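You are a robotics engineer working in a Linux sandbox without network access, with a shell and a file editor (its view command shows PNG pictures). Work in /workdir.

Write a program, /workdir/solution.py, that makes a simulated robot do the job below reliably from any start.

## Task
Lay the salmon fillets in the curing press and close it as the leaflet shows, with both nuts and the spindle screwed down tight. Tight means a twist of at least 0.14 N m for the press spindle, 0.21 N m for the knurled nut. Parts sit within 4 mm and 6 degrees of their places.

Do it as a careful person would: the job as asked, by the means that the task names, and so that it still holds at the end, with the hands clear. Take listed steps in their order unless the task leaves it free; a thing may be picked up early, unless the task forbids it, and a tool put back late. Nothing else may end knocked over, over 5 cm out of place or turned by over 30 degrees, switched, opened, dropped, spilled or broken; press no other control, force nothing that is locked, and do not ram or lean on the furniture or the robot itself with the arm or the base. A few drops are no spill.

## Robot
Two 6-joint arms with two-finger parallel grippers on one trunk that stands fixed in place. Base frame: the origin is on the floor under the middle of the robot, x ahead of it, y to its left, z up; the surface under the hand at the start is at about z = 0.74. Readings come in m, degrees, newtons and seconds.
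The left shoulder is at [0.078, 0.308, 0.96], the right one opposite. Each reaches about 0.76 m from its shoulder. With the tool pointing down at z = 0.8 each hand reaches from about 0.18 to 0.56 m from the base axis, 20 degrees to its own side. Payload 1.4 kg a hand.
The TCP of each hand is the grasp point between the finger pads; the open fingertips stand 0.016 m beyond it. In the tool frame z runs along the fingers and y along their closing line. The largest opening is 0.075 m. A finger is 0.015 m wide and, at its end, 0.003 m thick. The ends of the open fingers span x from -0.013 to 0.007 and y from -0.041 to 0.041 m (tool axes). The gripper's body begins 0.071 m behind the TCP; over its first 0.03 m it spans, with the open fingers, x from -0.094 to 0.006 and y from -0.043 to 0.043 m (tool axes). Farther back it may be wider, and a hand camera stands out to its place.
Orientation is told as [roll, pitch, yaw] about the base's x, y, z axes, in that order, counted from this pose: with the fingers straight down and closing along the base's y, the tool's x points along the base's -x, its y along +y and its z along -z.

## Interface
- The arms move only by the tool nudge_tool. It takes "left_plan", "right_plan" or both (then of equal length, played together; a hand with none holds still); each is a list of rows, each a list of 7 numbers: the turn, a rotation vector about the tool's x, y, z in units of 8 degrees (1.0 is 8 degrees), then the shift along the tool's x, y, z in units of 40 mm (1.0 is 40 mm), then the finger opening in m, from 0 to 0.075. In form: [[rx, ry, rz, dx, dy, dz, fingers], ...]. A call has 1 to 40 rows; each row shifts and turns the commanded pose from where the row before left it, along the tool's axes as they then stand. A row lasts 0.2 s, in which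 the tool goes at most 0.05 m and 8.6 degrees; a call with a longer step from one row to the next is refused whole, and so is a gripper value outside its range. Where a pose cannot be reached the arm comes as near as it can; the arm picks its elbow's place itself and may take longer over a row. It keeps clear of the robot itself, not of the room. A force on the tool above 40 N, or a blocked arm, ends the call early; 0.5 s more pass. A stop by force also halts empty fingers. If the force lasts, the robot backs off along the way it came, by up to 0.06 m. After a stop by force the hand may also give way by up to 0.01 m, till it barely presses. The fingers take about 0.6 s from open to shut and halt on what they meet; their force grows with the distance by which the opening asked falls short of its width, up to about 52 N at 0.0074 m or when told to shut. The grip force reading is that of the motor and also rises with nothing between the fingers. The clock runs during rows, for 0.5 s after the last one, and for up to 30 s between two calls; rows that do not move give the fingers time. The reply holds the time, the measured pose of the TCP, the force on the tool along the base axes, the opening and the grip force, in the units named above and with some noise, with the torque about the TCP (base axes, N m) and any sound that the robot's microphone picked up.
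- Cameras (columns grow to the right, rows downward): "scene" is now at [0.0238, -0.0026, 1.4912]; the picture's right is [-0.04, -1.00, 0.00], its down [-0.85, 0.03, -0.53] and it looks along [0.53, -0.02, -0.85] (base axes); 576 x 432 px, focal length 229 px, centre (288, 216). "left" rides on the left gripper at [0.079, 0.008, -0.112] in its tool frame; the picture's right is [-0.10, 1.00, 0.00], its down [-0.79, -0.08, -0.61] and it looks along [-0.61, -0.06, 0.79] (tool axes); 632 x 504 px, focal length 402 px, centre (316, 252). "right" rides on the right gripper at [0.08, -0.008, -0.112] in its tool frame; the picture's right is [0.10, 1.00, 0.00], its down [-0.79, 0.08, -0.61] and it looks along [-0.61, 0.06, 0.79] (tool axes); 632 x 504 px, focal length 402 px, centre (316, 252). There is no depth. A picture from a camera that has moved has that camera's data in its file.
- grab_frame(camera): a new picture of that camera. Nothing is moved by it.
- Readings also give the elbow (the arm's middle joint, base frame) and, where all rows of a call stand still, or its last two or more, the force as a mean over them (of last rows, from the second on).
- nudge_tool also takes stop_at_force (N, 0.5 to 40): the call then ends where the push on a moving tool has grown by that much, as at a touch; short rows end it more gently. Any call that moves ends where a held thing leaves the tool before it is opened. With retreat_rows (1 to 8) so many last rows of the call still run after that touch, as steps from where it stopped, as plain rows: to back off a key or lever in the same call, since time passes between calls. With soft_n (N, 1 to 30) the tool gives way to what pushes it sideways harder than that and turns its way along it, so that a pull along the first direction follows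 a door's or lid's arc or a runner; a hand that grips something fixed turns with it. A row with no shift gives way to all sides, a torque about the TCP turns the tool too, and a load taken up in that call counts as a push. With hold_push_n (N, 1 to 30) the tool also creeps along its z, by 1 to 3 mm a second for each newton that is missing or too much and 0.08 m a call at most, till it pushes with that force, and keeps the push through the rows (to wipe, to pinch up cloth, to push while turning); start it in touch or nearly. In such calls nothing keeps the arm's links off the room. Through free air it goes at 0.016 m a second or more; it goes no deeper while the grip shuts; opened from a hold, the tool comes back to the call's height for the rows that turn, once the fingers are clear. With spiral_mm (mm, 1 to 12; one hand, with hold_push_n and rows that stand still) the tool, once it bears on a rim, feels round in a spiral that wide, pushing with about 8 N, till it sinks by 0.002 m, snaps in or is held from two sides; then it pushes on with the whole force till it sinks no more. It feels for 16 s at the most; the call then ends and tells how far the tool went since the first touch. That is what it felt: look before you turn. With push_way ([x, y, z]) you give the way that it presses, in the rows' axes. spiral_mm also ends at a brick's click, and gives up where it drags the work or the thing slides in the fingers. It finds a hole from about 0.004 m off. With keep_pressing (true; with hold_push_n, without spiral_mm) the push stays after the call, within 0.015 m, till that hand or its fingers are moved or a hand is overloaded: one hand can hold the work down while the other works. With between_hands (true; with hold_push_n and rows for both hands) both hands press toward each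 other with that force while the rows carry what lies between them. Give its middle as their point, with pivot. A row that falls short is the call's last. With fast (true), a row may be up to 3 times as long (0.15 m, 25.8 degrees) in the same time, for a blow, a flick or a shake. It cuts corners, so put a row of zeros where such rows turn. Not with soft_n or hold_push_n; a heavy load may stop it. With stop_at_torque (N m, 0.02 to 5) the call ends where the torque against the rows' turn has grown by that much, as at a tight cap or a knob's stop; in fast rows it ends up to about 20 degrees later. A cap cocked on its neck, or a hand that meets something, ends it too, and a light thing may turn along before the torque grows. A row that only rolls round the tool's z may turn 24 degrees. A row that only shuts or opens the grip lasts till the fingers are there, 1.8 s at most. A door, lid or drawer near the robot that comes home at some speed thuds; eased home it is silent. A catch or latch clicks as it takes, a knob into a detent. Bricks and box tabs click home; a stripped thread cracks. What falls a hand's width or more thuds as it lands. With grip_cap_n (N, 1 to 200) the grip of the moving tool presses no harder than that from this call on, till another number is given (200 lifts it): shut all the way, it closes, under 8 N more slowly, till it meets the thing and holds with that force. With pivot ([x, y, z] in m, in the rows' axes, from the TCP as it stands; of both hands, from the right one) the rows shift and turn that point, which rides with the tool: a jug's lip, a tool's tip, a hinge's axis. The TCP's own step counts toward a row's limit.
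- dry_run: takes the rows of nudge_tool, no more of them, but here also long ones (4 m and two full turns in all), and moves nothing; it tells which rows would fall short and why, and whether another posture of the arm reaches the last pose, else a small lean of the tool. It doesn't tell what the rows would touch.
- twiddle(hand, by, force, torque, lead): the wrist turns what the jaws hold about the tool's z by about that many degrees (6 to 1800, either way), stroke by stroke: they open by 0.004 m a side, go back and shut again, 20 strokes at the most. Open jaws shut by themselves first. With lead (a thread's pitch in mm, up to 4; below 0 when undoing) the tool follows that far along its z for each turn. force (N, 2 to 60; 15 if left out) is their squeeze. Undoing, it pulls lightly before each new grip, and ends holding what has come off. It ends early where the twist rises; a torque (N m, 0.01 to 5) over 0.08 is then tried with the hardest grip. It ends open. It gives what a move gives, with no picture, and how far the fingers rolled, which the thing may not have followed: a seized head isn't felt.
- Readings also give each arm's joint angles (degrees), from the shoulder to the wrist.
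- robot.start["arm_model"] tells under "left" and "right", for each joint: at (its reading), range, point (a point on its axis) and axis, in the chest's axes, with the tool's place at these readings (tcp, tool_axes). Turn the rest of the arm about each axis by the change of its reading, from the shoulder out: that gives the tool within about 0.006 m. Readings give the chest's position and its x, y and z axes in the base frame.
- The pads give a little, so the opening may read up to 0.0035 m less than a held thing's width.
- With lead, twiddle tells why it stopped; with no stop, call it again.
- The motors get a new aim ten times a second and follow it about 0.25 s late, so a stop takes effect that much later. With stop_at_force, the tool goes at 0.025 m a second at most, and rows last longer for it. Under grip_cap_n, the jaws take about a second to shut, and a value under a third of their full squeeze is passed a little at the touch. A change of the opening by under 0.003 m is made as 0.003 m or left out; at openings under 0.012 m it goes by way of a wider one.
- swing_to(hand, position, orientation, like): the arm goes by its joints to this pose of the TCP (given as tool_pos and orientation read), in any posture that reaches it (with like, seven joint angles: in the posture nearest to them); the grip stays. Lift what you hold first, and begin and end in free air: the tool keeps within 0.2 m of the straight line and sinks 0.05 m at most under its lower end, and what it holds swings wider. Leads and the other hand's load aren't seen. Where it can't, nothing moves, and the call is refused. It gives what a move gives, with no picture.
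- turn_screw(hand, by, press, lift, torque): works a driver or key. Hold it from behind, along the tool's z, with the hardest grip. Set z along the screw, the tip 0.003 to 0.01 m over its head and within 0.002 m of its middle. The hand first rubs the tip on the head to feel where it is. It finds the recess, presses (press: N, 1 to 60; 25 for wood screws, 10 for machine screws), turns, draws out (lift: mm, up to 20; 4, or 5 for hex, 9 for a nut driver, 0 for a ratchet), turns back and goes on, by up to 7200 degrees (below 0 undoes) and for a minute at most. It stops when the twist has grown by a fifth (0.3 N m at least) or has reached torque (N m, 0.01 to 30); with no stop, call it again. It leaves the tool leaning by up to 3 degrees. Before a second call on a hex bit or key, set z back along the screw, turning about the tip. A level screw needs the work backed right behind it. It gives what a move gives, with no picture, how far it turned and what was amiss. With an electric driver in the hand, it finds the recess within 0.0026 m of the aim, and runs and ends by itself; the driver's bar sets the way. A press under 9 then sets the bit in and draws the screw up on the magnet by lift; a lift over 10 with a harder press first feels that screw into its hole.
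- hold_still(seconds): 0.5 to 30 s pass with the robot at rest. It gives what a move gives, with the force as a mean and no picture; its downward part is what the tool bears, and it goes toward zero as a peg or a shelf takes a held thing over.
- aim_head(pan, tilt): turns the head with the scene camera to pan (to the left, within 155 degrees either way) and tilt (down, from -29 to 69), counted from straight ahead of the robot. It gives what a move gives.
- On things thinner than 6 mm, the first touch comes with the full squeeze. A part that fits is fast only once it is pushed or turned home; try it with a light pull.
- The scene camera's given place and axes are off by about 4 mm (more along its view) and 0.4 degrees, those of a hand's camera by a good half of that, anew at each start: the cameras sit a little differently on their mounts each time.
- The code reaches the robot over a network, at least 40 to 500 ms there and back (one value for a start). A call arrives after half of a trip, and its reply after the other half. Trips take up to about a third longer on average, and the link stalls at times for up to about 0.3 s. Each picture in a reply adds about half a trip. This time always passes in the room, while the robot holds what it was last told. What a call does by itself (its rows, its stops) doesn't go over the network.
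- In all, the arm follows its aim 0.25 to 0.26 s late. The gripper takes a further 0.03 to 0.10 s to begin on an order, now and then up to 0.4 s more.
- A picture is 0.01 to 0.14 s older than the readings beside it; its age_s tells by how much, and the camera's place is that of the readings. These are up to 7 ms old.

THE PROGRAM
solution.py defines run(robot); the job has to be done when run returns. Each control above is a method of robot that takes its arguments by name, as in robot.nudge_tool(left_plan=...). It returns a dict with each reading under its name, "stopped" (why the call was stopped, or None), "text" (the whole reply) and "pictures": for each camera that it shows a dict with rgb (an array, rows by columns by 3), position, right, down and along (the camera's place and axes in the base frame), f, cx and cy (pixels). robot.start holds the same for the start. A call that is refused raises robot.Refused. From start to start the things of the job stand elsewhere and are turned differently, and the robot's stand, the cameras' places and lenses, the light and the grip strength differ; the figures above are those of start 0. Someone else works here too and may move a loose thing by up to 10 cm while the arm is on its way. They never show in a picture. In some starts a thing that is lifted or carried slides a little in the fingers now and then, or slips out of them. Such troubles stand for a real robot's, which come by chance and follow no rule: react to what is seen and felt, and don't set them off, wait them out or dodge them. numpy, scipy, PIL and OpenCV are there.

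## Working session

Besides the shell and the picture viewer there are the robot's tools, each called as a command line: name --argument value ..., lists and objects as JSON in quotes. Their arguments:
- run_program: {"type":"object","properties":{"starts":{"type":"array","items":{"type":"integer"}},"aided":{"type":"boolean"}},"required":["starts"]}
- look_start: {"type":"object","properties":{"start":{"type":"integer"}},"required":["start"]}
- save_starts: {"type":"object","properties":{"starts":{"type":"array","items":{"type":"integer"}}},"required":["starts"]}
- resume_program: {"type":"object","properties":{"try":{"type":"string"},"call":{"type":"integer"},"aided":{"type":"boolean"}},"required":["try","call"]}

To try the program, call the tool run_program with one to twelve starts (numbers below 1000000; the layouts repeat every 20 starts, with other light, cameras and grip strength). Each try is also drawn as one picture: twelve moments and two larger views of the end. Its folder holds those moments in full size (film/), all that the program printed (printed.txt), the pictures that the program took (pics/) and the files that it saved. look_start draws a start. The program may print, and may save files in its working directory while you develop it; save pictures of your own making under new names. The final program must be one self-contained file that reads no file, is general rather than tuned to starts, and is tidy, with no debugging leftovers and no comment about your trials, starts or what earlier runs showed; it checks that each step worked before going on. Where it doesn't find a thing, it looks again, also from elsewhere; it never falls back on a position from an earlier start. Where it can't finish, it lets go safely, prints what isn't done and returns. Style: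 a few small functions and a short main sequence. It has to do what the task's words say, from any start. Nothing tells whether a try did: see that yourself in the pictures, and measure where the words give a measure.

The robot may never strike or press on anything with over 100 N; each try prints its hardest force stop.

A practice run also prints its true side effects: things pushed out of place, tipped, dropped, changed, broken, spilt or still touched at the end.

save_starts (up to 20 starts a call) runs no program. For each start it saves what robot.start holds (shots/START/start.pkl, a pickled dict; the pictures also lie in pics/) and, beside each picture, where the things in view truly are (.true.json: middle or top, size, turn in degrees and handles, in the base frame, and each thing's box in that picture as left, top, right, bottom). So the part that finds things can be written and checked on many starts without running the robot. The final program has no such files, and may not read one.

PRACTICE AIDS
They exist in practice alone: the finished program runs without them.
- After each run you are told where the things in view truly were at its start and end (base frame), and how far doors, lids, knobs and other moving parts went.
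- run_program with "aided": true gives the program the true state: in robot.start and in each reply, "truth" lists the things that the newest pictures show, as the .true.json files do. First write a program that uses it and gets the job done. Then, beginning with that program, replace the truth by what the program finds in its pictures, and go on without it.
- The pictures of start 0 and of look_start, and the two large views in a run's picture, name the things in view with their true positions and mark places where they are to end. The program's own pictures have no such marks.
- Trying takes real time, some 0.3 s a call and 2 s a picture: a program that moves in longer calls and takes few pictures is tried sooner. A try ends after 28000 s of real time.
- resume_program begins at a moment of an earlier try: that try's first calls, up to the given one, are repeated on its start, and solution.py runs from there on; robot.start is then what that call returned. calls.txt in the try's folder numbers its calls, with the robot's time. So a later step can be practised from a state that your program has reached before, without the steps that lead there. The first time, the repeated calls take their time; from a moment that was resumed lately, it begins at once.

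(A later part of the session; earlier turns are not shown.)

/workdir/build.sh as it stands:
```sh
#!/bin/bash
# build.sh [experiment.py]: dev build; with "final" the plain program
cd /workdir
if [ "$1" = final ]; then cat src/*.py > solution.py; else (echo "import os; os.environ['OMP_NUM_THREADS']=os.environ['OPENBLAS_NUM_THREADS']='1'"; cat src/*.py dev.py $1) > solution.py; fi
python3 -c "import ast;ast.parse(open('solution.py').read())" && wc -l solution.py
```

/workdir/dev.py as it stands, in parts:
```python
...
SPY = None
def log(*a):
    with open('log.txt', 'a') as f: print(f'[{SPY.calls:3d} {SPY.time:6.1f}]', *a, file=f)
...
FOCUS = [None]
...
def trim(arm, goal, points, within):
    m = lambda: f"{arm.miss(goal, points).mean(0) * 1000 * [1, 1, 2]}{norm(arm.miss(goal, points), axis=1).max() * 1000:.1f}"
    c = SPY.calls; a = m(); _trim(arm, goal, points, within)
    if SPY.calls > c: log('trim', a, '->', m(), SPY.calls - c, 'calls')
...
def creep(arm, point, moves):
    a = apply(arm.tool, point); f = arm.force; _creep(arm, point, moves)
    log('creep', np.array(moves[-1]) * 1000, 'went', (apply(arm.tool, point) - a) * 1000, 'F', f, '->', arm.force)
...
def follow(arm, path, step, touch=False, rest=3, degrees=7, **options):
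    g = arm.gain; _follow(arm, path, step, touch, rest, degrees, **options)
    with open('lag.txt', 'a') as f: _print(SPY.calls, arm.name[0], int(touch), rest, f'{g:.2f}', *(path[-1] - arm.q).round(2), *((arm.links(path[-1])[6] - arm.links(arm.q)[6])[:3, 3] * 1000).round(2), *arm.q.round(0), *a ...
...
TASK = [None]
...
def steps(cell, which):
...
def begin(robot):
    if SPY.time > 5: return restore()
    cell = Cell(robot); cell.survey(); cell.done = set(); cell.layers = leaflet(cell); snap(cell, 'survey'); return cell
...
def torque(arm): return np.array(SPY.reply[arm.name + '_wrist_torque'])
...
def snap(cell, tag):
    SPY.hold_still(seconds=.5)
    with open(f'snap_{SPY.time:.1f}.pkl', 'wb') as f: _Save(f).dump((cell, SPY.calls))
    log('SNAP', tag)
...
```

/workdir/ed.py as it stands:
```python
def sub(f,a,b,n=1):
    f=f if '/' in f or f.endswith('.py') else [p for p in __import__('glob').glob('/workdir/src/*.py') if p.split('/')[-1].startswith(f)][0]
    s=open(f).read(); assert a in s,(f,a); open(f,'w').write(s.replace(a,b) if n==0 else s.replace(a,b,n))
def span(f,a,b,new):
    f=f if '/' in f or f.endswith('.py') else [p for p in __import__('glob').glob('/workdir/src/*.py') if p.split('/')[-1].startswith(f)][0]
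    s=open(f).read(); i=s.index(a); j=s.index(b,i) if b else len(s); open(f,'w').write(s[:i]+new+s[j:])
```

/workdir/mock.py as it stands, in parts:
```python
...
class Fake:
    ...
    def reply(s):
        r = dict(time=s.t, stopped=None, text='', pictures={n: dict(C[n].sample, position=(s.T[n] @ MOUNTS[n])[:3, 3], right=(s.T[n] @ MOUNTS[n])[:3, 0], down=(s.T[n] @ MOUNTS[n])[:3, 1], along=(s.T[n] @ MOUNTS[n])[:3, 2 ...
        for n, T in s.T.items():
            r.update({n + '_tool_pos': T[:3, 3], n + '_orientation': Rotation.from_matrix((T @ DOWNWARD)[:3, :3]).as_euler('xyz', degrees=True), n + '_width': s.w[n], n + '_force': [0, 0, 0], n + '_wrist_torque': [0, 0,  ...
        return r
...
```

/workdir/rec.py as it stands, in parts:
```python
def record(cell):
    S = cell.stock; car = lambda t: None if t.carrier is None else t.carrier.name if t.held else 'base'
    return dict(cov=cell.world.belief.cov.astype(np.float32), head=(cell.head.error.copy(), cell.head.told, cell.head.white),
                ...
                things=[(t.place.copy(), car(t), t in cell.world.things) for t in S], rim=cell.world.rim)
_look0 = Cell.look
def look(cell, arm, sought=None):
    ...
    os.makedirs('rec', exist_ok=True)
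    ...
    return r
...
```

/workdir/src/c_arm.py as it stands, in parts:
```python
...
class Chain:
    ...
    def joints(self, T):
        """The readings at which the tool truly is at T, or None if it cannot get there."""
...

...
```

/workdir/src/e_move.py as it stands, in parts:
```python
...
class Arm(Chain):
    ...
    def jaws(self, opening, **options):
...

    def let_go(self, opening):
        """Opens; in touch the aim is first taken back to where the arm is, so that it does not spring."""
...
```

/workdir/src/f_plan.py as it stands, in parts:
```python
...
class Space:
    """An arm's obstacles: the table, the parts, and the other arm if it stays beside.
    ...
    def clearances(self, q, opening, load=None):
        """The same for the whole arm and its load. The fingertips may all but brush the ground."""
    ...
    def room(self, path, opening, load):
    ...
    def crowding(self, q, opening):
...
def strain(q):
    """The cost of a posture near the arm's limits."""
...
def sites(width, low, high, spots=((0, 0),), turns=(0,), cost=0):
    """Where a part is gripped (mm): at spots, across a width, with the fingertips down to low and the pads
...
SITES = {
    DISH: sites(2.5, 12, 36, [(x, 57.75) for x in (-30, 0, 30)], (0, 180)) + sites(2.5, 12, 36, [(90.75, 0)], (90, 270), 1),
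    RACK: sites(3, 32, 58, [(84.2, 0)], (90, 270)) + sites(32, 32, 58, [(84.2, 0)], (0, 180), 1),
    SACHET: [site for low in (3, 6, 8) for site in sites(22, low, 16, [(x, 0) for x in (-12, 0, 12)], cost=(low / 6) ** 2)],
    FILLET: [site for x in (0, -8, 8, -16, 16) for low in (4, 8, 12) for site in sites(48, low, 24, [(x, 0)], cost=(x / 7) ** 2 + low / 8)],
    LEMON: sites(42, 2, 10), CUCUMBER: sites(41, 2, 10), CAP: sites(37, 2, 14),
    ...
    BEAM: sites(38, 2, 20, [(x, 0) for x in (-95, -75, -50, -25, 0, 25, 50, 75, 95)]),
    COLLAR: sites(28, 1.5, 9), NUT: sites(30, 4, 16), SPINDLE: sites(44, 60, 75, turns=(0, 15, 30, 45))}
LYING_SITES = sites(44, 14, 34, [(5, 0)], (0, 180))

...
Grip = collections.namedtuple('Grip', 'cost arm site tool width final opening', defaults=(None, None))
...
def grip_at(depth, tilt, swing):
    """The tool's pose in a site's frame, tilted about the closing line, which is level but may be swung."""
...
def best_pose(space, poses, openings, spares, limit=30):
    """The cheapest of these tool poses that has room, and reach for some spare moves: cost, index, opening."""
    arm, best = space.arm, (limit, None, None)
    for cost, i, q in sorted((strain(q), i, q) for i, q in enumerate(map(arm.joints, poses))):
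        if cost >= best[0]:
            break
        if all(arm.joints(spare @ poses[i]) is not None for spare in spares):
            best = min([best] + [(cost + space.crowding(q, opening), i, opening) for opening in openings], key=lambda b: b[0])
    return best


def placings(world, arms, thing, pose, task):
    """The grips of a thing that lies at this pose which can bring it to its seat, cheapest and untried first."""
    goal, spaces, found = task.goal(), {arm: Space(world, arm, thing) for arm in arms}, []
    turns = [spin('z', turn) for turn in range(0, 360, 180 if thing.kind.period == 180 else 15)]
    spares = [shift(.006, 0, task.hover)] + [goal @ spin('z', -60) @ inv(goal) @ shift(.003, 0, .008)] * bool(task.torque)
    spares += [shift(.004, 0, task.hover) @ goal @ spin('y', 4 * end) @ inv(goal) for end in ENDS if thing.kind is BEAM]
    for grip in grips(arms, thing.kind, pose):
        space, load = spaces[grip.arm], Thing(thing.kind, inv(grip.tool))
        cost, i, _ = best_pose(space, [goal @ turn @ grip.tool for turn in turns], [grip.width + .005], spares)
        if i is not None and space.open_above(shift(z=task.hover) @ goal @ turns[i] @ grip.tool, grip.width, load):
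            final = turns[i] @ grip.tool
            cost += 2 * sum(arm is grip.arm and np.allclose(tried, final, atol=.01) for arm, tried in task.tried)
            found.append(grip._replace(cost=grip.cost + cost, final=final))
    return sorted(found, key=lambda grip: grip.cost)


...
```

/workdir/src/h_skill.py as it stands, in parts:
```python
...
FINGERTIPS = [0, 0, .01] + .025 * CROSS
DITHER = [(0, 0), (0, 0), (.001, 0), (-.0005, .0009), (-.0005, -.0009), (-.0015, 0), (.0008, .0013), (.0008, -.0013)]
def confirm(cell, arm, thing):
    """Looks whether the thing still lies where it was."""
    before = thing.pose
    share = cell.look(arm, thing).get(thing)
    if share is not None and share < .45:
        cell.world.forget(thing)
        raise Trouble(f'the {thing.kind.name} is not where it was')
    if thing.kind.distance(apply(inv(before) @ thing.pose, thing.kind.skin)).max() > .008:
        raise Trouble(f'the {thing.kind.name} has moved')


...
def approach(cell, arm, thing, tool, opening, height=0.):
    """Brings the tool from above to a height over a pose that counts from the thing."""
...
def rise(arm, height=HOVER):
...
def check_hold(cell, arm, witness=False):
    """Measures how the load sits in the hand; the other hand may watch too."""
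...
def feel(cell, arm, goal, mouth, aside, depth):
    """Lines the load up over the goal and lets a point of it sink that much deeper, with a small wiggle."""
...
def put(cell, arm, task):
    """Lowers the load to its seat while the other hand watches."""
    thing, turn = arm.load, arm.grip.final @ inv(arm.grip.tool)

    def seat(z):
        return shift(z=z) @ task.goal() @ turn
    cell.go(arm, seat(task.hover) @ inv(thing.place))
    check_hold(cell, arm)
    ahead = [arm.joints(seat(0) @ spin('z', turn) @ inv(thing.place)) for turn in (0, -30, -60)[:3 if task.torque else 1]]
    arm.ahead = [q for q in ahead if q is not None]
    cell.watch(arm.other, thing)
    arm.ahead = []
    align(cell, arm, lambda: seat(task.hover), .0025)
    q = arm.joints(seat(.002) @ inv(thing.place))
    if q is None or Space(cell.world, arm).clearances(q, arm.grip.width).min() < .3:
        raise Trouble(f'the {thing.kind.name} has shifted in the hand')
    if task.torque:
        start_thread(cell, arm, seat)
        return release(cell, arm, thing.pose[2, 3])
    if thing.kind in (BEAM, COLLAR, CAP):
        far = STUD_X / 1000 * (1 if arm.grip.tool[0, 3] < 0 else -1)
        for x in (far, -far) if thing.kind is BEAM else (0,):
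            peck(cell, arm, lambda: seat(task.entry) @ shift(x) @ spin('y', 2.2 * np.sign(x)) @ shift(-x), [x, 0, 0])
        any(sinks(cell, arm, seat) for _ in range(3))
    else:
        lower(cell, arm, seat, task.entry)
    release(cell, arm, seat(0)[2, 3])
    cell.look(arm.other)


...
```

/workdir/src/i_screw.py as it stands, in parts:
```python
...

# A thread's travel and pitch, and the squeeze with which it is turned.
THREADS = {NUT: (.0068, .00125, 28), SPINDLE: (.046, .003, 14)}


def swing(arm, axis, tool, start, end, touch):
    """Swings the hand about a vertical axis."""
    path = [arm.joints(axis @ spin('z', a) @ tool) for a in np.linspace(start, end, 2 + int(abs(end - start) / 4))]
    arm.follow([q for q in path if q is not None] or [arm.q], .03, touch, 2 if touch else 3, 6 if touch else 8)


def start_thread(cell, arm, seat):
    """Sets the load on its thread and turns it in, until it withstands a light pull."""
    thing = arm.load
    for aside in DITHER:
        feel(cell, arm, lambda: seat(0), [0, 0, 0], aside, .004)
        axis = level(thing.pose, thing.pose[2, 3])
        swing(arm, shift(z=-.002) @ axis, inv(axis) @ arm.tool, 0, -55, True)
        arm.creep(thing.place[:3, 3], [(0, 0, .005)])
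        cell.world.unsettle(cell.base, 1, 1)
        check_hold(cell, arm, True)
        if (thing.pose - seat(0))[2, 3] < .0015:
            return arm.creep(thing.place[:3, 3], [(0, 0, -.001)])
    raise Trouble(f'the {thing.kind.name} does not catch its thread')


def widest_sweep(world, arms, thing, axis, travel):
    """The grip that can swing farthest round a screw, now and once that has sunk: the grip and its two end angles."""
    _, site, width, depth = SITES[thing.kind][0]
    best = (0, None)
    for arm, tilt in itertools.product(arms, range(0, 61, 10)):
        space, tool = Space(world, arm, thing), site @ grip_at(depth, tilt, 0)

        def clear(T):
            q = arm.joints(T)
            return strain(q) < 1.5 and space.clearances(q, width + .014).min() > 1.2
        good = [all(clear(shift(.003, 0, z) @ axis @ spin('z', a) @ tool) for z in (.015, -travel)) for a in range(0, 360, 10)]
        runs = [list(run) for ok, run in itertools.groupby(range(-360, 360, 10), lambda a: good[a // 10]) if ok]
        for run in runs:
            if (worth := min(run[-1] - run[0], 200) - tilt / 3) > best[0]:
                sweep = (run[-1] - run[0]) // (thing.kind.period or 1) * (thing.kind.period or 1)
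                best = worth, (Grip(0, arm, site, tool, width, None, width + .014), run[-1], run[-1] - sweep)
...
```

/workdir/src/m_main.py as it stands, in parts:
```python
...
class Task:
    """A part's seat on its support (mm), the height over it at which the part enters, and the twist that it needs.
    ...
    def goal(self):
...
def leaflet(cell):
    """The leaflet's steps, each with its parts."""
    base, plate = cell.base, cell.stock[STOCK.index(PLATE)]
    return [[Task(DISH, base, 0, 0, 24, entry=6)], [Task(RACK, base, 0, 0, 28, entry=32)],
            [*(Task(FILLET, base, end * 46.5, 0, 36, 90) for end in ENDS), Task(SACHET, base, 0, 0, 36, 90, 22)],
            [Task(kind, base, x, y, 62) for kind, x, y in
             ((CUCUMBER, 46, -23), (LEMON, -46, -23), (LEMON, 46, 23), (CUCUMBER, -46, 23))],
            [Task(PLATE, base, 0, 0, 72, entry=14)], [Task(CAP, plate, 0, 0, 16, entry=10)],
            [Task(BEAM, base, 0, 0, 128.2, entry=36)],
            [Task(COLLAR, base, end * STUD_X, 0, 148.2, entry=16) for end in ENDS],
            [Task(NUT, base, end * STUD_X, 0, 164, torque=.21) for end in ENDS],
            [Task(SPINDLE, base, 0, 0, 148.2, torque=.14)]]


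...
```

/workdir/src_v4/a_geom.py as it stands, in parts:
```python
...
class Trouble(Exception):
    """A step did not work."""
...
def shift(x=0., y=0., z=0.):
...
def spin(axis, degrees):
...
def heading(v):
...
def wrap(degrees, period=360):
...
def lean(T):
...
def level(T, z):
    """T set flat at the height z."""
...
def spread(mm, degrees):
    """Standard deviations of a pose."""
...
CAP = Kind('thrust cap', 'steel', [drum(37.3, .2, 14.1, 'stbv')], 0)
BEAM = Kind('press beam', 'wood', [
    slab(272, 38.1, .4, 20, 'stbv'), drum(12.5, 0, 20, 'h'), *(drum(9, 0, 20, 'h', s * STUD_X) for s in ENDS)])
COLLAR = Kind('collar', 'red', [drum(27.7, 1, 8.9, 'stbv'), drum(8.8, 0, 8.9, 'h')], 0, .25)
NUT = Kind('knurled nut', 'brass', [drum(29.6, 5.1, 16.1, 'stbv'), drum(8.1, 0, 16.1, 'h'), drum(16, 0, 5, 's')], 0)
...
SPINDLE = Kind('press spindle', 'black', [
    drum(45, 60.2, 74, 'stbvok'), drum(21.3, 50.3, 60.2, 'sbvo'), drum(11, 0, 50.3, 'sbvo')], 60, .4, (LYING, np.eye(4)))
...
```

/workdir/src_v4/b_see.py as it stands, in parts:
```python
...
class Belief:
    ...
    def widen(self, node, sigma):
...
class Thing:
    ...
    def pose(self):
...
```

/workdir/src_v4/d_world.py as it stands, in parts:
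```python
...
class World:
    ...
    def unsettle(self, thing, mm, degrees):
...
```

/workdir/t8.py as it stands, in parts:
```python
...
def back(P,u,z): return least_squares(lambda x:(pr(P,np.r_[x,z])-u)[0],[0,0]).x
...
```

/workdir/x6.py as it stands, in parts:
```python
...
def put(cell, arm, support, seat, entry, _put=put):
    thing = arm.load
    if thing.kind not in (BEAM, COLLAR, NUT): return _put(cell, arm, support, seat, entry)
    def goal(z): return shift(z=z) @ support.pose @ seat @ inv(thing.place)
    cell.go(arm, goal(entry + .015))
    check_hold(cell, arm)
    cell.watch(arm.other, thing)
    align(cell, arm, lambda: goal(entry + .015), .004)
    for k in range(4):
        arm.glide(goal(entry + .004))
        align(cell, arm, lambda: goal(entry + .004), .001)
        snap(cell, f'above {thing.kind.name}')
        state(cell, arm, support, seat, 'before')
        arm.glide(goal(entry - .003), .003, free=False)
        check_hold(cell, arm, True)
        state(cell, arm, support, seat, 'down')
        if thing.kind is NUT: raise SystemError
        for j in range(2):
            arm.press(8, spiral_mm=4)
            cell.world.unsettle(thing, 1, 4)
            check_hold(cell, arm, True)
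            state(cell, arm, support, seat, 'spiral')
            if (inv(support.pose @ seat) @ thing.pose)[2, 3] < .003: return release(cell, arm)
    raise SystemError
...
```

```bash
cd /workdir && cat ed.py && cat > e1.py <<'E'
from ed import *
span('i_', '# A thread\'s travel', None, '''# A thread's travel and pitch, and the squeeze with which it is turned.
THREADS = {NUT: (.0068, .00125, 28), SPINDLE: (.026, .003, 14)}


def swing(arm, axis, tool, start, end, touch):
    """Swings the hand about a vertical axis."""
    path = [arm.joints(axis @ spin('z', a) @ tool) for a in np.linspace(start, end, 2 + int(abs(end - start) / 4))]
    arm.follow([q for q in path if q is not None] or [arm.q], .03, touch, 2 if touch else 3, 6 if touch else 8)


def start_thread(cell, arm, seat):
    """Sets a nut on its stud and turns it on, until it withstands a light pull."""
    thing = arm.load
    for aside in DITHER:
        feel(cell, arm, lambda: seat(0), [0, 0, 0], aside, .004)
        axis = level(thing.pose, thing.pose[2, 3])
        swing(arm, shift(z=-.002) @ axis, inv(axis) @ arm.tool, 0, -55, True)
        arm.creep(thing.place[:3, 3], [(0, 0, .005)])
        cell.world.unsettle(cell.base, 1, 1)
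        check_hold(cell, arm, True)
        if (thing.pose - seat(0))[2, 3] < .0015:
            return arm.creep(thing.place[:3, 3], [(0, 0, -.001)])
    raise Trouble(f'the {thing.kind.name} does not catch its thread')


def widest_sweep(world, arms, thing, axis, travel):
    """The grip that can swing farthest round a screw, now and once that has sunk: the grip and its two end angles."""
    _, site, width, depth = SITES[thing.kind][0]
    best = (0, None)
    for arm, tilt in itertools.product(arms, range(0, 61, 10)):
        space, tool = Space(world, arm, thing), site @ grip_at(depth, tilt, 0)

        def clear(T):
            q = arm.joints(T)
            return strain(q) < 1.5 and space.clearances(q, width + .014).min() > 1.2
        good = [all(clear(shift(.003, 0, z) @ axis @ spin('z', a) @ tool) for z in (.015, -travel)) for a in range(0, 360, 10)]
        runs = [list(run) for ok, run in itertools.groupby(range(-360, 360, 10), lambda a: good[a // 10]) if ok]
        for run in runs:
            if (worth := min(run[-1] - run[0], 200) - tilt / 3) > best[0]:
                best = worth, (Grip(0, arm, site, tool, width, None, width + .014), run[-1], run[0])
    if best[1] is None:
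        raise Trouble(f'the {thing.kind.name} cannot be turned')
    return best[1]


def stroke(arm, axis, grip, angles, squeeze, limit):
    """Grips a screw, swings on through the angles until the twist passes the limit or the pads slip,
    lets go and swings back. Gives the twist that was felt last and the angle turned."""
    arm.jaws(0, grip_cap_n=squeeze)
    try:
        if arm.width < .8 * grip.width:
            raise Trouble('the fingers have missed the screw')
        for a, b in zip(angles, angles[1:]):
            slipped = swing(arm, axis, grip.tool, a, b, True)
            felt = (arm.torque + np.cross((arm.tool - axis)[:3, 3], arm.force))[2]
            if slipped or felt > limit:
                break
    finally:
        arm.let_go(grip.opening)
    b += wrap(heading((inv(axis) @ arm.tool @ inv(grip.tool))[:3, 0]) - b)
    swing(arm, axis, grip.tool, b, angles[0], False)
    return felt, angles[0] - b


def tighten(cell, task):
    """Turns a screw down. The squeeze sets the twist at which the pads slip on it,
    so it is tight when it has stopped sinking and that twist is felt."""
    thing, world = task.thing, cell.world
    travel, pitch, squeeze = THREADS[thing.kind]

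    def axis():
        return shift(z=(thing.pose - task.goal())[2, 3]) @ task.goal()

    def height():
        world.belief.widen(thing, spread((0, 0, 1), (0, 0, 10)))
        world.unsettle(cell.base, .5, .5)
        cell.look(arm)
        return (thing.pose - task.goal())[2, 3]
    grip, start, end = widest_sweep(world, cell.arms, thing, axis(), max(0, travel + (axis() - task.goal())[2, 3]))
    arm, limit, firm = grip.arm, task.torque + FRICTION, 0
    approach(cell, arm, thing, inv(thing.pose) @ axis() @ spin('z', start) @ grip.tool, grip.opening)
    z = height()
    for _ in range(8 + round(2 * travel / pitch * 360 / (start - end))):
        arm.trim(axis() @ spin('z', start) @ grip.tool, FINGERTIPS, .0018)
        near = z + travel < pitch * (start - end) / 360 + .001
        felt, turned = stroke(arm, axis(), grip, np.linspace(start, end, 2 + near * (start - end) // 40), squeeze, limit)
        thing.place = thing.place @ spin('z', -turned * (felt < limit))
        before, z = z, height()
        still = z < -travel / 2 and before - z < .0003 + .3 * pitch * turned / 360
        firm = firm + (felt > limit) if still else 0
        if firm == 2:
            return rise(arm)
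        squeeze *= 1.1 if still and felt < limit else 1
    raise Trouble(f'the {thing.kind.name} does not get tight')
''')
sub('i_', "SPINDLE: (.026, .003, 14)}\n", "SPINDLE: (.026, .003, 14)}\n# The twist that the joints' friction may add to a reading.\nFRICTION = .16\n")
sub('i_', '''    """Swings the hand about a vertical axis."""''', '''    """Swings the hand about a vertical axis. Gives whether the pads have slipped on the way."""''')
sub('i_', '''    arm.follow([q for q in path if q is not None] or [arm.q], .03, touch, 2 if touch else 3, 6 if touch else 8)
''', '''    try:
        arm.follow([q for q in path if q is not None] or [arm.q], .03, touch, 2 if touch else 3, 6 if touch else 8)
    except Trouble as trouble:
        if arm.load or 'left the tool' not in str(trouble):
            raise
        return True
''')
sub('m_', "Task(SPINDLE, base, 0, 0, 148.2, torque=.14)", "Task(SPINDLE, base, 0, 0, 128.2, entry=20, torque=.14)")
sub('h_', "    if task.torque:\n        start_thread", "    if thing.kind is NUT:\n        start_thread")
sub('h_', "(0, -30, -60)[:3 if task.torque else 1]", "(0, -30, -60)[:3 if thing.kind is NUT else 1]")
sub('h_', "if thing.kind in (BEAM, COLLAR, CAP):", "if thing.kind in (BEAM, COLLAR, CAP, SPINDLE):")
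sub('f_', "    spares = [shift(.006, 0, task.hover)] + [goal @ spin('z', -60) @ inv(goal) @ shift(.003, 0, .008)] * bool(task.torque)\n",
 "    spares = [shift(.006, 0, task.hover)]\n    spares += [goal @ spin('z', turn) @ inv(goal) @ shift(.003, 0, 0) for turn in (-30, -60) if thing.kind is NUT]\n")
sub('f_', '''        if all(arm.joints(spare @ poses[i]) is not None for spare in spares):
            best = min([best] + [(cost + space.crowding(q, opening), i, opening) for opening in openings], key=lambda b: b[0])
''', '''        moved = [arm.joints(spare @ poses[i]) for spare in spares]
        if all(other is not None for other in moved):
            option = min((cost + space.crowding(q, opening), i, opening) for opening in openings)
            if option[0] < best[0] and space.room(moved, option[2], None) > .4:
                best = option
''')
sub('f_', 'has room, and reach for some spare moves', 'has room and reach, also for some spare moves')
sub('f_', "SPINDLE: sites(44, 60, 75, turns=(0, 15, 30, 45))", "SPINDLE: sites(47, 60, 75, turns=(0, 15, 30, 45))")
sub('f_', "LYING_SITES = sites(44,", "LYING_SITES = sites(47,")
sub('h_', '''    if share is not None and share < .45:
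        cell.world.forget''', '''    if share is not None and share < .45 and not thing.carrier:
        cell.world.forget''')
E
python3 e1.py && cat rec.py >> dev.py && cat > x11.py <<'E'
def tru(name, p):
    T = [x for x in SPY.reply.get('truth') or SPY.truth or [] if x['name'] == name]
    if not T: return ''
    x = min(T, key=lambda x: norm(np.array(x['centre']) - p)); return f"TRUE {x['centre']} yaw {x['yaw']} tilt {x['tilt']}"
_swing = swing
def swing(arm, axis, tool, start, end, touch):
    r = _swing(arm, axis, tool, start, end, touch)
    if touch:
        T = inv(axis @ spin('z', end)) @ arm.tool @ inv(tool); m = arm.torque + np.cross(arm.tool[:3, 3] - axis[:3, 3], arm.force)
        log('swing', round(start), round(end), 'at', T[:3, 3] * 1000, 'az', round(heading(T[:3, 0]), 1), 'F', arm.force, f'Mz {m[2]:.3f} ({arm.torque[2]:.2f})', f'w{arm.width * 1000:.1f}', tru('press spindle', axis[:3, 3]) if FOCUS[0].kind is SPINDLE else '')
    return r
_ws = widest_sweep
def widest_sweep(*a):
    g, s, e = r = _ws(*a); log('SWEEP', g.arm.name, s, e, 'tilt', round(180 - lean(g.tool))); return r
_tighten = tighten
def tighten(cell, task):
    TASK[0] = task; FOCUS[0] = task.thing; _tighten(cell, task); task.tight = True; snap(cell, 'tight')
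def experiment(robot):
    cell = begin(robot)
    new = leaflet(cell)
    for a, b in zip(sum(new, []), sum(cell.layers, [])): a.thing = b.thing
    cell.layers = new
    steps(cell, [9])
    tighten(cell, cell.layers[9][0])
E
./build.sh x11.py; cat /tmp/rp1.txt /tmp/rp2.txt; ps aux | grep rp.py | head
```

```text
def sub(f,a,b,n=1):
    f=f if '/' in f or f.endswith('.py') else [p for p in __import__('glob').glob('/workdir/src/*.py') if p.split('/')[-1].startswith(f)][0]
    s=open(f).read(); assert a in s,(f,a); open(f,'w').write(s.replace(a,b) if n==0 else s.replace(a,b,n))
def span(f,a,b,new):
    f=f if '/' in f or f.endswith('.py') else [p for p in __import__('glob').glob('/workdir/src/*.py') if p.split('/')[-1].startswith(f)][0]
    s=open(f).read(); i=s.index(a); j=s.index(b,i) if b else len(s); open(f,'w').write(s[:i]+new+s[j:])
1984 solution.py
agent     8495  0.0  0.0   4320  2648 ?        S    11:19   0:00 grep rp.py
```

```bash
cd /workdir && cat > e2.py <<'E'
from ed import *
sub('f_', '''        moved = [arm.joints(spare @ poses[i]) for spare in spares]
        if all(other is not None for other in moved):
            option = min((cost + space.crowding(q, opening), i, opening) for opening in openings)
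            if option[0] < best[0] and space.room(moved, option[2], None) > .4:
                best = option
''', '''        if all(arm.joints(spare @ poses[i]) is not None for spare in spares):
            best = min([best] + [(cost + space.crowding(q, opening), i, opening) for opening in openings], key=lambda b: b[0])
''')
sub('f_', 'has room and reach, also for some spare moves', 'has room, and reach for some spare moves')
sub('f_', '''    spares = [shift(.006, 0, task.hover)]
    spares += [goal @ spin('z', turn) @ inv(goal) @ shift(.003, 0, 0) for turn in (-30, -60) if thing.kind is NUT]
''', '''    swings = [goal @ spin('z', turn) @ inv(goal) @ shift(.003, 0, 0) for turn in (-30, -60) if thing.kind is NUT]
    spares = [shift(.006, 0, task.hover), *swings]
''')
sub('f_', '''            final = turns[i] @ grip.tool
''', '''            final = turns[i] @ grip.tool
            cost += sum(space.crowding(grip.arm.joints(move @ goal @ final), grip.width) for move in swings)
''')
E
python3 e2.py && ./build.sh x11.py
```

```text
1982 solution.py
```

resume_program --try "runs/024_start3" --call 1120 --aided true

```text
start 3: the program ran to its end; ended at 2592 s after 208 calls; force stops 0; side effects: none; picture: runs/025_start3/film.png
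truly, at the start (base frame, m): press base middle [0.517, 0.053, 0.822], turned -79.0 degrees; curing dish middle [0.435, 0.352, 0.758], turned -92.0 degrees; drain rack middle [0.568, 0.343, 0.769], turned -90.0 degrees; salmon fillet middle [0.743, -0.125, 0.753], turned 132.0 degrees; lemon slice middle [0.458, -0.331, 0.753], turned 6.0 degrees; cucumber slice middle [0.469, -0.446, 0.745], turned -91.0 degrees; salmon fillet middle [0.403, -0.2, 0.761], turned 73.0 degrees; lemon slice middle [0.384, -0.429, 0.745], turned 82.0 degrees; cucumber slice middle [0.553, -0.355, 0.745], turned -49.0 degrees; juniper sachet middle [0.353, 0.006, 0.749], turned -57.0 degrees; press plate middle [0.579, -0.201, 0.753], turned -87.0 degrees; thrust cap middle [0.766, -0.368, 0.748], turned 156.0 degrees; press beam middle [0.652, 0.04, 0.75], turned -90.0 degrees; collar middle [0.664, 0.408, 0.744], turned -109.0 degrees; collar middle [0.666, 0.223, 0.744], turned -115.0 degrees; press spindle middle [0.615, -0.434, 0.756], turned 0.0 degrees
truly, at the end (base frame, m): press base middle [0.51, 0.043, 0.822], turned -82.0 degrees; curing dish middle [0.509, 0.041, 0.782], turned 98.0 degrees; drain rack middle [0.511, 0.042, 0.797], turned 98.0 degrees; salmon fillet middle [0.502, 0.09, 0.789], turned 99.0 degrees; salmon fillet middle [0.516, -0.002, 0.789], turned 100.0 degrees; press plate middle [0.51, 0.043, 0.825], turned -82.0 degrees; thrust cap middle [0.51, 0.043, 0.838], turned -145.0 degrees; press beam middle [0.51, 0.043, 0.878], turned -82.0 degrees; collar middle [0.494, 0.159, 0.892], turned -118.0 degrees; press spindle middle [0.51, 0.043, 0.885], turned 124.0 degrees; knurled nut middle [0.494, 0.16, 0.905], turned -22.0 degrees; knurled nut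 middle [0.526, -0.074, 0.905], turned 90.0 degrees; fish board middle [0.434, -0.261, 0.744], turned -93.0 degrees; leaflet middle [0.799, 0.299, 0.873], turned -90.0 degrees; spindle block middle [0.609, -0.348, 0.757], turned -89.0 degrees
```

```bash
cd /workdir; cut -c1-200 runs/025_start3/log.txt | sed -e 's/look . [0-9.]*s//' | grep -v trim; cat /tmp/rp1.txt /tmp/rp2.txt; ps aux | grep rp.py | head -3
```

```text
[1120 2110.3] RESTORED /workdir/runs/024_start3/snap_2110.3.pkl
[1121 2114.2] view r spindl dist 0.26 az -149 el 40 2s
[1123 2120.2]  w75.1 spindl 0.73 err[-2.  3. -0.] tilt 78/74 | low:
[1123 2120.2] TAKE spindl [ 614.6 -399.1  748.5] right ROUGH cost 2.2 tilt 38 swing -15 open 66 at [-1.3  0.6 67.9]
[1125 2125.3]  w65.9 spindl 0.75 err[-8.  0.  3.] tilt 76/74 | low:
[1125 2125.3] PRINT press spindle: the press spindle has moved
[1125 2125.3] view r spindl dist 0.28 az -120 el 44 2s
[1127 2134.1]  w75.1 spindl 0.87 err[-3.  1.  1.] tilt 78/74 | low:
[1127 2134.1] TAKE spindl [ 616.8 -400.8  749.9] right ROUGH cost 4.4 tilt 45 swing -15 open 66 at [ 0.4 -0.2 67.5]
[1130 2141.9]  w65.9 spindl 0.76 err[-6. -1.  2.] tilt 77/74 | low:
[1136 2151.0]  w65.9 spindl 0.76 err[-3.  0.  2.] tilt 77/74 | low:
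[1140 2157.6]  w47.7 spindl 0.52 err[-11.  -2.   4.] tilt 77/74 inhand [ 58.6   0.2 -28.1] | low: spindl0.5
[1140 2157.6] SPOT [ 342.6 -102.1  745.8] 35 2s
[1144 2169.0]  w47.7 spindl 0.54 err[ 5. -7.  1.] tilt 75/71 inhand [ 58.6   0.2 -28.1] | low: spindl0.5 fillet0.5
[1148 2176.8] view r spindl dist 0.23 az -133 el 36 2s
[1150 2181.6]  w74.7 spindl 1.00 err[1. 1. 0.] tilt 74/74 | low: sachet0.4
[1150 2181.6] PRINT press spindle: the press spindle has moved
[1150 2181.6] view r spindl dist 0.23 az 177 el 47 2s
[1152 2189.2]  w74.7 spindl 0.82 err[ 2. -2. -1.] tilt 74/74 | low:
[1152 2189.2] TAKE spindl [337.  -91.6 745.2] right  cost 0.1 tilt 10 swing 0 open 69 at [-0.4 -0.2 67.8]
[1154 2192.4]  w68.4 spindl 0.71 err[ 1. -1. -0.] tilt 74/74 | low:
[1157 2197.2]  w68.4 spindl 0.70 err[ 1. -1. -1.] tilt 74/74 | low:
[1161 2203.8]  w47.0 spindl 0.76 err[ 2. -1. -1.] tilt 73/74 inhand [65.   0.5 15.9] | low:
[1165 2212.6]  w47.0 spindl 0.83 err[ 2.  1. -1.] tilt 0/1 inhand [64.9  0.6 17.1] off [-0.7  1.8 29.9] turn -30.0 lean 0.5 | low:
[1165 2212.6] view l spindl dist 0.40 az 140 el 34 1s
[1167 2217.8]  w47.0 spindl 0.82 err[ 2.  1. -1.] tilt 0/1 inhand [64.8  0.7 17.2] off [-0.5  1.7 30. ] turn 29.9 lean 0.5 | low:
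[1168 2217.8]  w74.7 spindl 0.83 err[ 1. -0. -1.] tilt 1/1 inhand [65.3  0.5 15.1] off [-2.3  4.3 29.9] turn 30.0 lean 1.2 | low:
[1170 2220.7]  w47.0 spindl 0.78 err[ 1.  1. -0.] tilt 0/1 inhand [65.1  0.6 16.3] off [ 0.9  0.4 32.4] turn 30.0 lean 0.5 | low:
[1171 2220.7]  w74.7 spindl 0.93 err[ 2. -1. -2.] tilt 4/1 inhand [66.3 -3.9 16.2] off [-3.3 -1.2 31.2] turn 29.4 lean 4.2 | low:
[1174 2225.8]  w47.0 spindl 0.85 err[ 1. -1. -1.] tilt 3/4 inhand [65.1  0.1 16.4] off [ 3.9  2.5 25. ] turn -29.8 lean 2.9 | low:
[1175 2225.8]  w74.7 spindl 0.93 err[ 1. -1. -1.] tilt 3/4 inhand [65.3 -0.  15.7] off [ 3.4  3.2 24.9] turn -29.6 lean 3.0 | low:
[1177 2228.6]  w47.0 spindl 0.87 err[ 1. -1. -1.] tilt 3/4 inhand [65.1  0.4 16.4] off [ 1.4  0.4 26.1] turn 29.4 lean 3.1 | low:
[1178 2228.6]  w74.7 spindl 0.93 err[ 1. -1. -1.] tilt 3/4 inhand [65.2  0.4 15.7] off [ 1.1  1.  26. ] turn 29.4 lean 3.2 | low:
[1180 2234.1] creep [  0.3   0.1 -11.8] went [  0.7  -0.9 -11.7] F [-3.1 -0.9  0.4] -> [ 3.1  2.7 -0.9]
[1181 2234.1]  w47.0 spindl 0.83 err[ 2.  0. -1.] tilt 3/4 inhand [65.2  0.4 16.9] off [ 0.1 -1.9 13.4] turn 28.5 lean 3.2 | low:
[1182 2234.1]  w74.7 spindl 0.90 err[ 1. -1. -2.] tilt 4/4 inhand [65.4  0.3 15.8] off [-1.  -0.3 13.3] turn 28.5 lean 3.5 | low:
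[1184 2237.3]  w47.0 spindl 0.90 err[ 1.  1. -1.] tilt 1/1 inhand [65.2  0.4 17.2] off [-0.4 -1.9  3.4] turn 29.9 lean 1.2 | low:
[1185 2237.3]  w74.7 spindl 0.81 err[ 0. -0. -2.] tilt 1/1 inhand [65.6  0.4 16.1] off [-1.2 -0.6  3.1] turn 29.8 lean 0.5 | low:
[1189 2243.4]  w74.7 spindl 0.86 err[ 0. -1. -0.] tilt 0/0 off [-0.6 -0.5 -0.2] turn 29.4 lean 0.3 | low:
[1190 2247.5] view r spindl dist 0.27 az -168 el 36 3s
[1194 2256.1]  w75.1 spindl 0.82 err[ 1.  0. -1.] tilt 0/0 off [ 0.2 -1.  -0.8] turn 29.5 lean 0.4 | low: collar0.2 fillet0.4
[1194 2256.1] SEATED spindl [ 0.2 -1.  -0.8] turn 29.5 lean 0.4
[1195 2258.2] SNAP 9 press spindle
[1195 2258.2] SEATED spindl [ 0.2 -1.  -0.8] turn 29.5 lean 0.4
[1195 2258.2] SWEEP left -70 -190 tilt 40
[1198 2267.2]  w61.4 spindl 0.71 err[ 1.  0. -1.] tilt 0/0 off [ 0.2 -1.  -1.3] turn 29.6 lean 0.2 | low:
[1202 2273.3]  w61.4 spindl 0.72 err[ 1.  0. -1.] tilt 0/0 off [ 0.2 -0.9 -1. ] turn 29.5 lean 0.4 | low:
[1204 2275.5]  w61.4 spindl 0.77 err[ 1.  0. -0.] tilt 1/0 off [ 0.2 -0.8 -0.7] turn 24.8 lean 0.6 | low:
[1206 2283.8] swing -70 -190 at [-1.7  0.5 -2.6] az 0.6 F [-6.5  1.   0.4] Mz 0.076 (0.04) w47.0 TRUE [0.51, 0.043, 0.904] yaw 6.0 tilt 0
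[1210 2292.1]  w61.1 spindl 0.73 err[ 0.  0. -0.] tilt 1/0 off [ 0.2 -0.8 -1.6] turn -27.2 lean 0.6 | low:
[1213 2301.9] swing -70 -190 at [-0.8  1.1 -1.9] az 0.7 F [-7.4 -0.3  0.3] Mz 0.111 (0.07) w47.0 TRUE [0.51, 0.043, 0.903] yaw -102.0 tilt 0
[1217 2308.9]  w61.1 spindl 0.68 err[ 1. -0. -1.] tilt 1/0 off [ 0.1 -0.9 -2.9] turn -23.9 lean 0.7 | low:
[1219 2317.2] swing -70 -190 at [-0.9  0.9 -0.3] az 1.0 F [-7.2  1.   0.2] Mz 0.122 (0.08) w46.2 TRUE [0.51, 0.043, 0.901] yaw 142.0 tilt 0
[1223 2324.4]  w61.4 spindl 0.62 err[ 1. -0.  0.] tilt 1/0 off [ 0.1 -0.8 -4.1] turn -13.9 lean 0.7 | low:
[1226 2334.4] swing -70 -190 at [-0.5  1.  -2.4] az 0.7 F [-8.8  1.2 -0.9] Mz 0.148 (0.10) w47.0 TRUE [0.51, 0.043, 0.9] yaw 28.0 tilt 0
[1230 2341.7]  w61.1 spindl 0.71 err[ 0. -0. -0.] tilt 1/0 off [ 0.1 -0.8 -5.4] turn -6.0 lean 0.8 | low:
[1232 2349.8] swing -70 -190 at [-0.2  0.9  0. ] az 0.7 F [-7.9  2.6 -1.1] Mz 0.115 (0.07) w46.6 TRUE [0.51, 0.043, 0.899] yaw -88.0 tilt 0
[1236 2357.1]  w60.7 spindl 0.74 err[ 0. -0. -0.] tilt 1/0 off [ 0.2 -0.8 -6.6] turn -0.6 lean 0.8 | low:
[1238 2365.3] swing -70 -190 at [0.4 1.1 1.1] az 0.8 F [-9.   2.  -0.7] Mz 0.096 (0.05) w47.0 TRUE [0.51, 0.043, 0.897] yaw 159.0 tilt 0
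[1242 2372.1]  w61.1 spindl 0.74 err[ 0. -0. -1.] tilt 1/0 off [ 0.2 -0.8 -7.9] turn 8.8 lean 0.8 | low:
[1246 2383.6] swing -70 -190 at [-0.7  1.  -2.9] az 0.8 F [-8.2  0.5 -0.3] Mz 0.128 (0.08) w47.0 TRUE [0.51, 0.043, 0.896] yaw 44.0 tilt 0
[1250 2391.5]  w61.1 spindl 0.68 err[ 0. -0. -0.] tilt 1/0 off [ 0.2 -0.8 -9.2] turn 10.7 lean 0.8 | low: cap0.1
[1253 2401.4] swing -70 -190 at [-1.   0.6 -2.8] az 0.7 F [-8.3  1.2 -0.7] Mz 0.120 (0.07) w47.0 TRUE [0.51, 0.043, 0.895] yaw -71.0 tilt 0
[1257 2408.9]  w61.1 spindl 0.74 err[ 0. -0.  0.] tilt 1/0 off [  0.3  -0.8 -10.1] turn 14.4 lean 0.8 | low: cap0.4
[1259 2417.2] swing -70 -190 at [ 0.5  0.8 -0.8] az 0.9 F [-7.3  1.   0.6] Mz 0.148 (0.11) w46.6 TRUE [0.51, 0.043, 0.894] yaw 172.0 tilt 0
[1263 2424.9]  w60.7 spindl 0.63 err[ 0. -0. -0.] tilt 1/0 off [  0.3  -0.8 -11.5] turn 16.3 lean 0.8 | low: cap0.5
[1265 2433.1] swing -70 -190 at [1.1 0.8 0. ] az 0.6 F [-7.5  0.7  0.6] Mz 0.147 (0.11) w47.0 TRUE [0.51, 0.043, 0.892] yaw 56.0 tilt 0
[1269 2441.0]  w60.7 spindl 0.68 err[ 0. -0.  0.] tilt 1/0 off [  0.2  -0.8 -13. ] turn 26.1 lean 0.8 | low: cap0.5
[1271 2449.1] swing -70 -190 at [-0.2  0.6 -1.2] az 0.8 F [-8.3  0.7 -0.4] Mz 0.126 (0.08) w46.6 TRUE [0.51, 0.043, 0.891] yaw -60.0 tilt 0
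[1275 2456.4]  w60.7 spindl 0.79 err[ 0. -0. -0.] tilt 1/0 off [  0.2  -0.8 -14.3] turn 28.8 lean 0.8 | low: cap0.5
[1277 2464.6] swing -70 -190 at [0.3 0.6 0.3] az 0.7 F [-8.   2.   0.2] Mz 0.122 (0.08) w46.6 TRUE [0.51, 0.043, 0.89] yaw -174.0 tilt 0
[1281 2472.3]  w60.7 spindl 0.73 err[ 0. -0. -0.] tilt 1/0 off [  0.2  -0.8 -15.6] turn 28.5 lean 0.8 | low: cap0.4
[1284 2482.2] swing -70 -190 at [-0.5  0.7 -2.5] az 0.7 F [-2.7 -0.7 -0.9] Mz 0.105 (0.09) w47.0 TRUE [0.51, 0.043, 0.888] yaw 72.0 tilt 0
[1288 2489.2]  w61.1 spindl 0.68 err[ 0. -0.  0.] tilt 1/0 off [  0.2  -0.8 -17.1] turn 29.7 lean 0.8 | low: cap0.4
[1291 2499.4] swing -70 -190 at [-0.2  0.4 -2. ] az 0.8 F [-8.   1.1 -0.5] Mz 0.123 (0.08) w46.6 TRUE [0.51, 0.043, 0.887] yaw -45.0 tilt 0
[1295 2507.0]  w60.7 spindl 0.75 err[ 0. -0. -0.] tilt 1/0 off [  0.2  -0.8 -18.4] turn -22.6 lean 0.8 | low:
[1297 2515.4] swing -70 -190 at [0.1 0.3 0.1] az 0.8 F [-8.4  2.3 -0.9] Mz 0.135 (0.09) w47.0 TRUE [0.51, 0.043, 0.886] yaw -160.0 tilt 0
[1301 2522.7]  w61.1 spindl 0.66 err[ 0. -0. -0.] tilt 1/0 off [  0.1  -0.8 -19.7] turn -24.8 lean 0.8 | low: dish0.5
[1303 2530.8] swing -70 -190 at [3.1 0.8 1. ] az 1.0 F [-2.7 -1.6 -0.5] Mz 0.316 (0.31) w47.0 TRUE [0.51, 0.043, 0.885] yaw 124.0 tilt 0
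[1307 2538.3]  w61.1 spindl 0.69 err[ 0. -0. -0.] tilt 1/0 off [  0.1  -0.9 -20.5] turn -29.8 lean 0.8 | low: dish0.5
[1310 2548.1] swing -70 -190 at [ 3.2  0.8 -2.1] az 1.1 F [-3.4 -2.1  0.1] Mz 0.296 (0.29) w47.4 TRUE [0.51, 0.043, 0.885] yaw 124.0 tilt 0
[1314 2556.0]  w61.1 spindl 0.75 err[ 0. -0. -0.] tilt 1/0 off [  0.1  -0.9 -20.5] turn 27.2 lean 0.8 | low: dish0.5
[1316 2564.2] swing -70 -190 at [3.2 0.9 0.1] az 1.0 F [-8.2  0.8 -0.2] Mz 0.332 (0.31) w47.0 TRUE [0.51, 0.043, 0.885] yaw 124.0 tilt 0
[1320 2572.1]  w61.1 spindl 0.76 err[ 0. -0. -0.] tilt 1/0 off [  0.1  -0.9 -20.5] turn 26.6 lean 0.8 | low: dish0.5
[1322 2580.2] swing -70 -190 at [3.9 0.4 1.3] az 1.1 F [-8.1  0.   0.8] Mz 0.346 (0.33) w47.0 TRUE [0.51, 0.043, 0.885] yaw 124.0 tilt 0
[1326 2588.2]  w61.1 spindl 0.74 err[ 1. -0. -0.] tilt 1/0 off [  0.   -0.9 -20.6] turn 28.4 lean 0.9 | low:
[1328 2592.4] SNAP tight
[1328 2592.4] END cpu 41
 in follow
Trouble: the left arm was stopped: stopped in row 13 (left hand): the held thing left the tool; the commanded pose is now the measured one

 in follow
Trouble: the left arm was stopped: stopped in row 14 (left hand): the held thing left the tool; the commanded pose is now the measured one

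 in follow
Trouble: the left arm was stopped: stopped in row 14 (left hand): the held thing left the tool; the commanded pose is now the measured one

 in follow
Trouble: the left arm was stopped: stopped in row 14 (left hand): the held thing left the tool; the commanded pose is now the measured one

ine 1950, in experiment
  File "solution.py", line 1898, in steps
  File "solution.py", line 1788, in install
Trouble: the collar is not in its place

agent     8702  0.0  0.0   4320  2640 ?        S    12:27   0:00 grep rp.py
```

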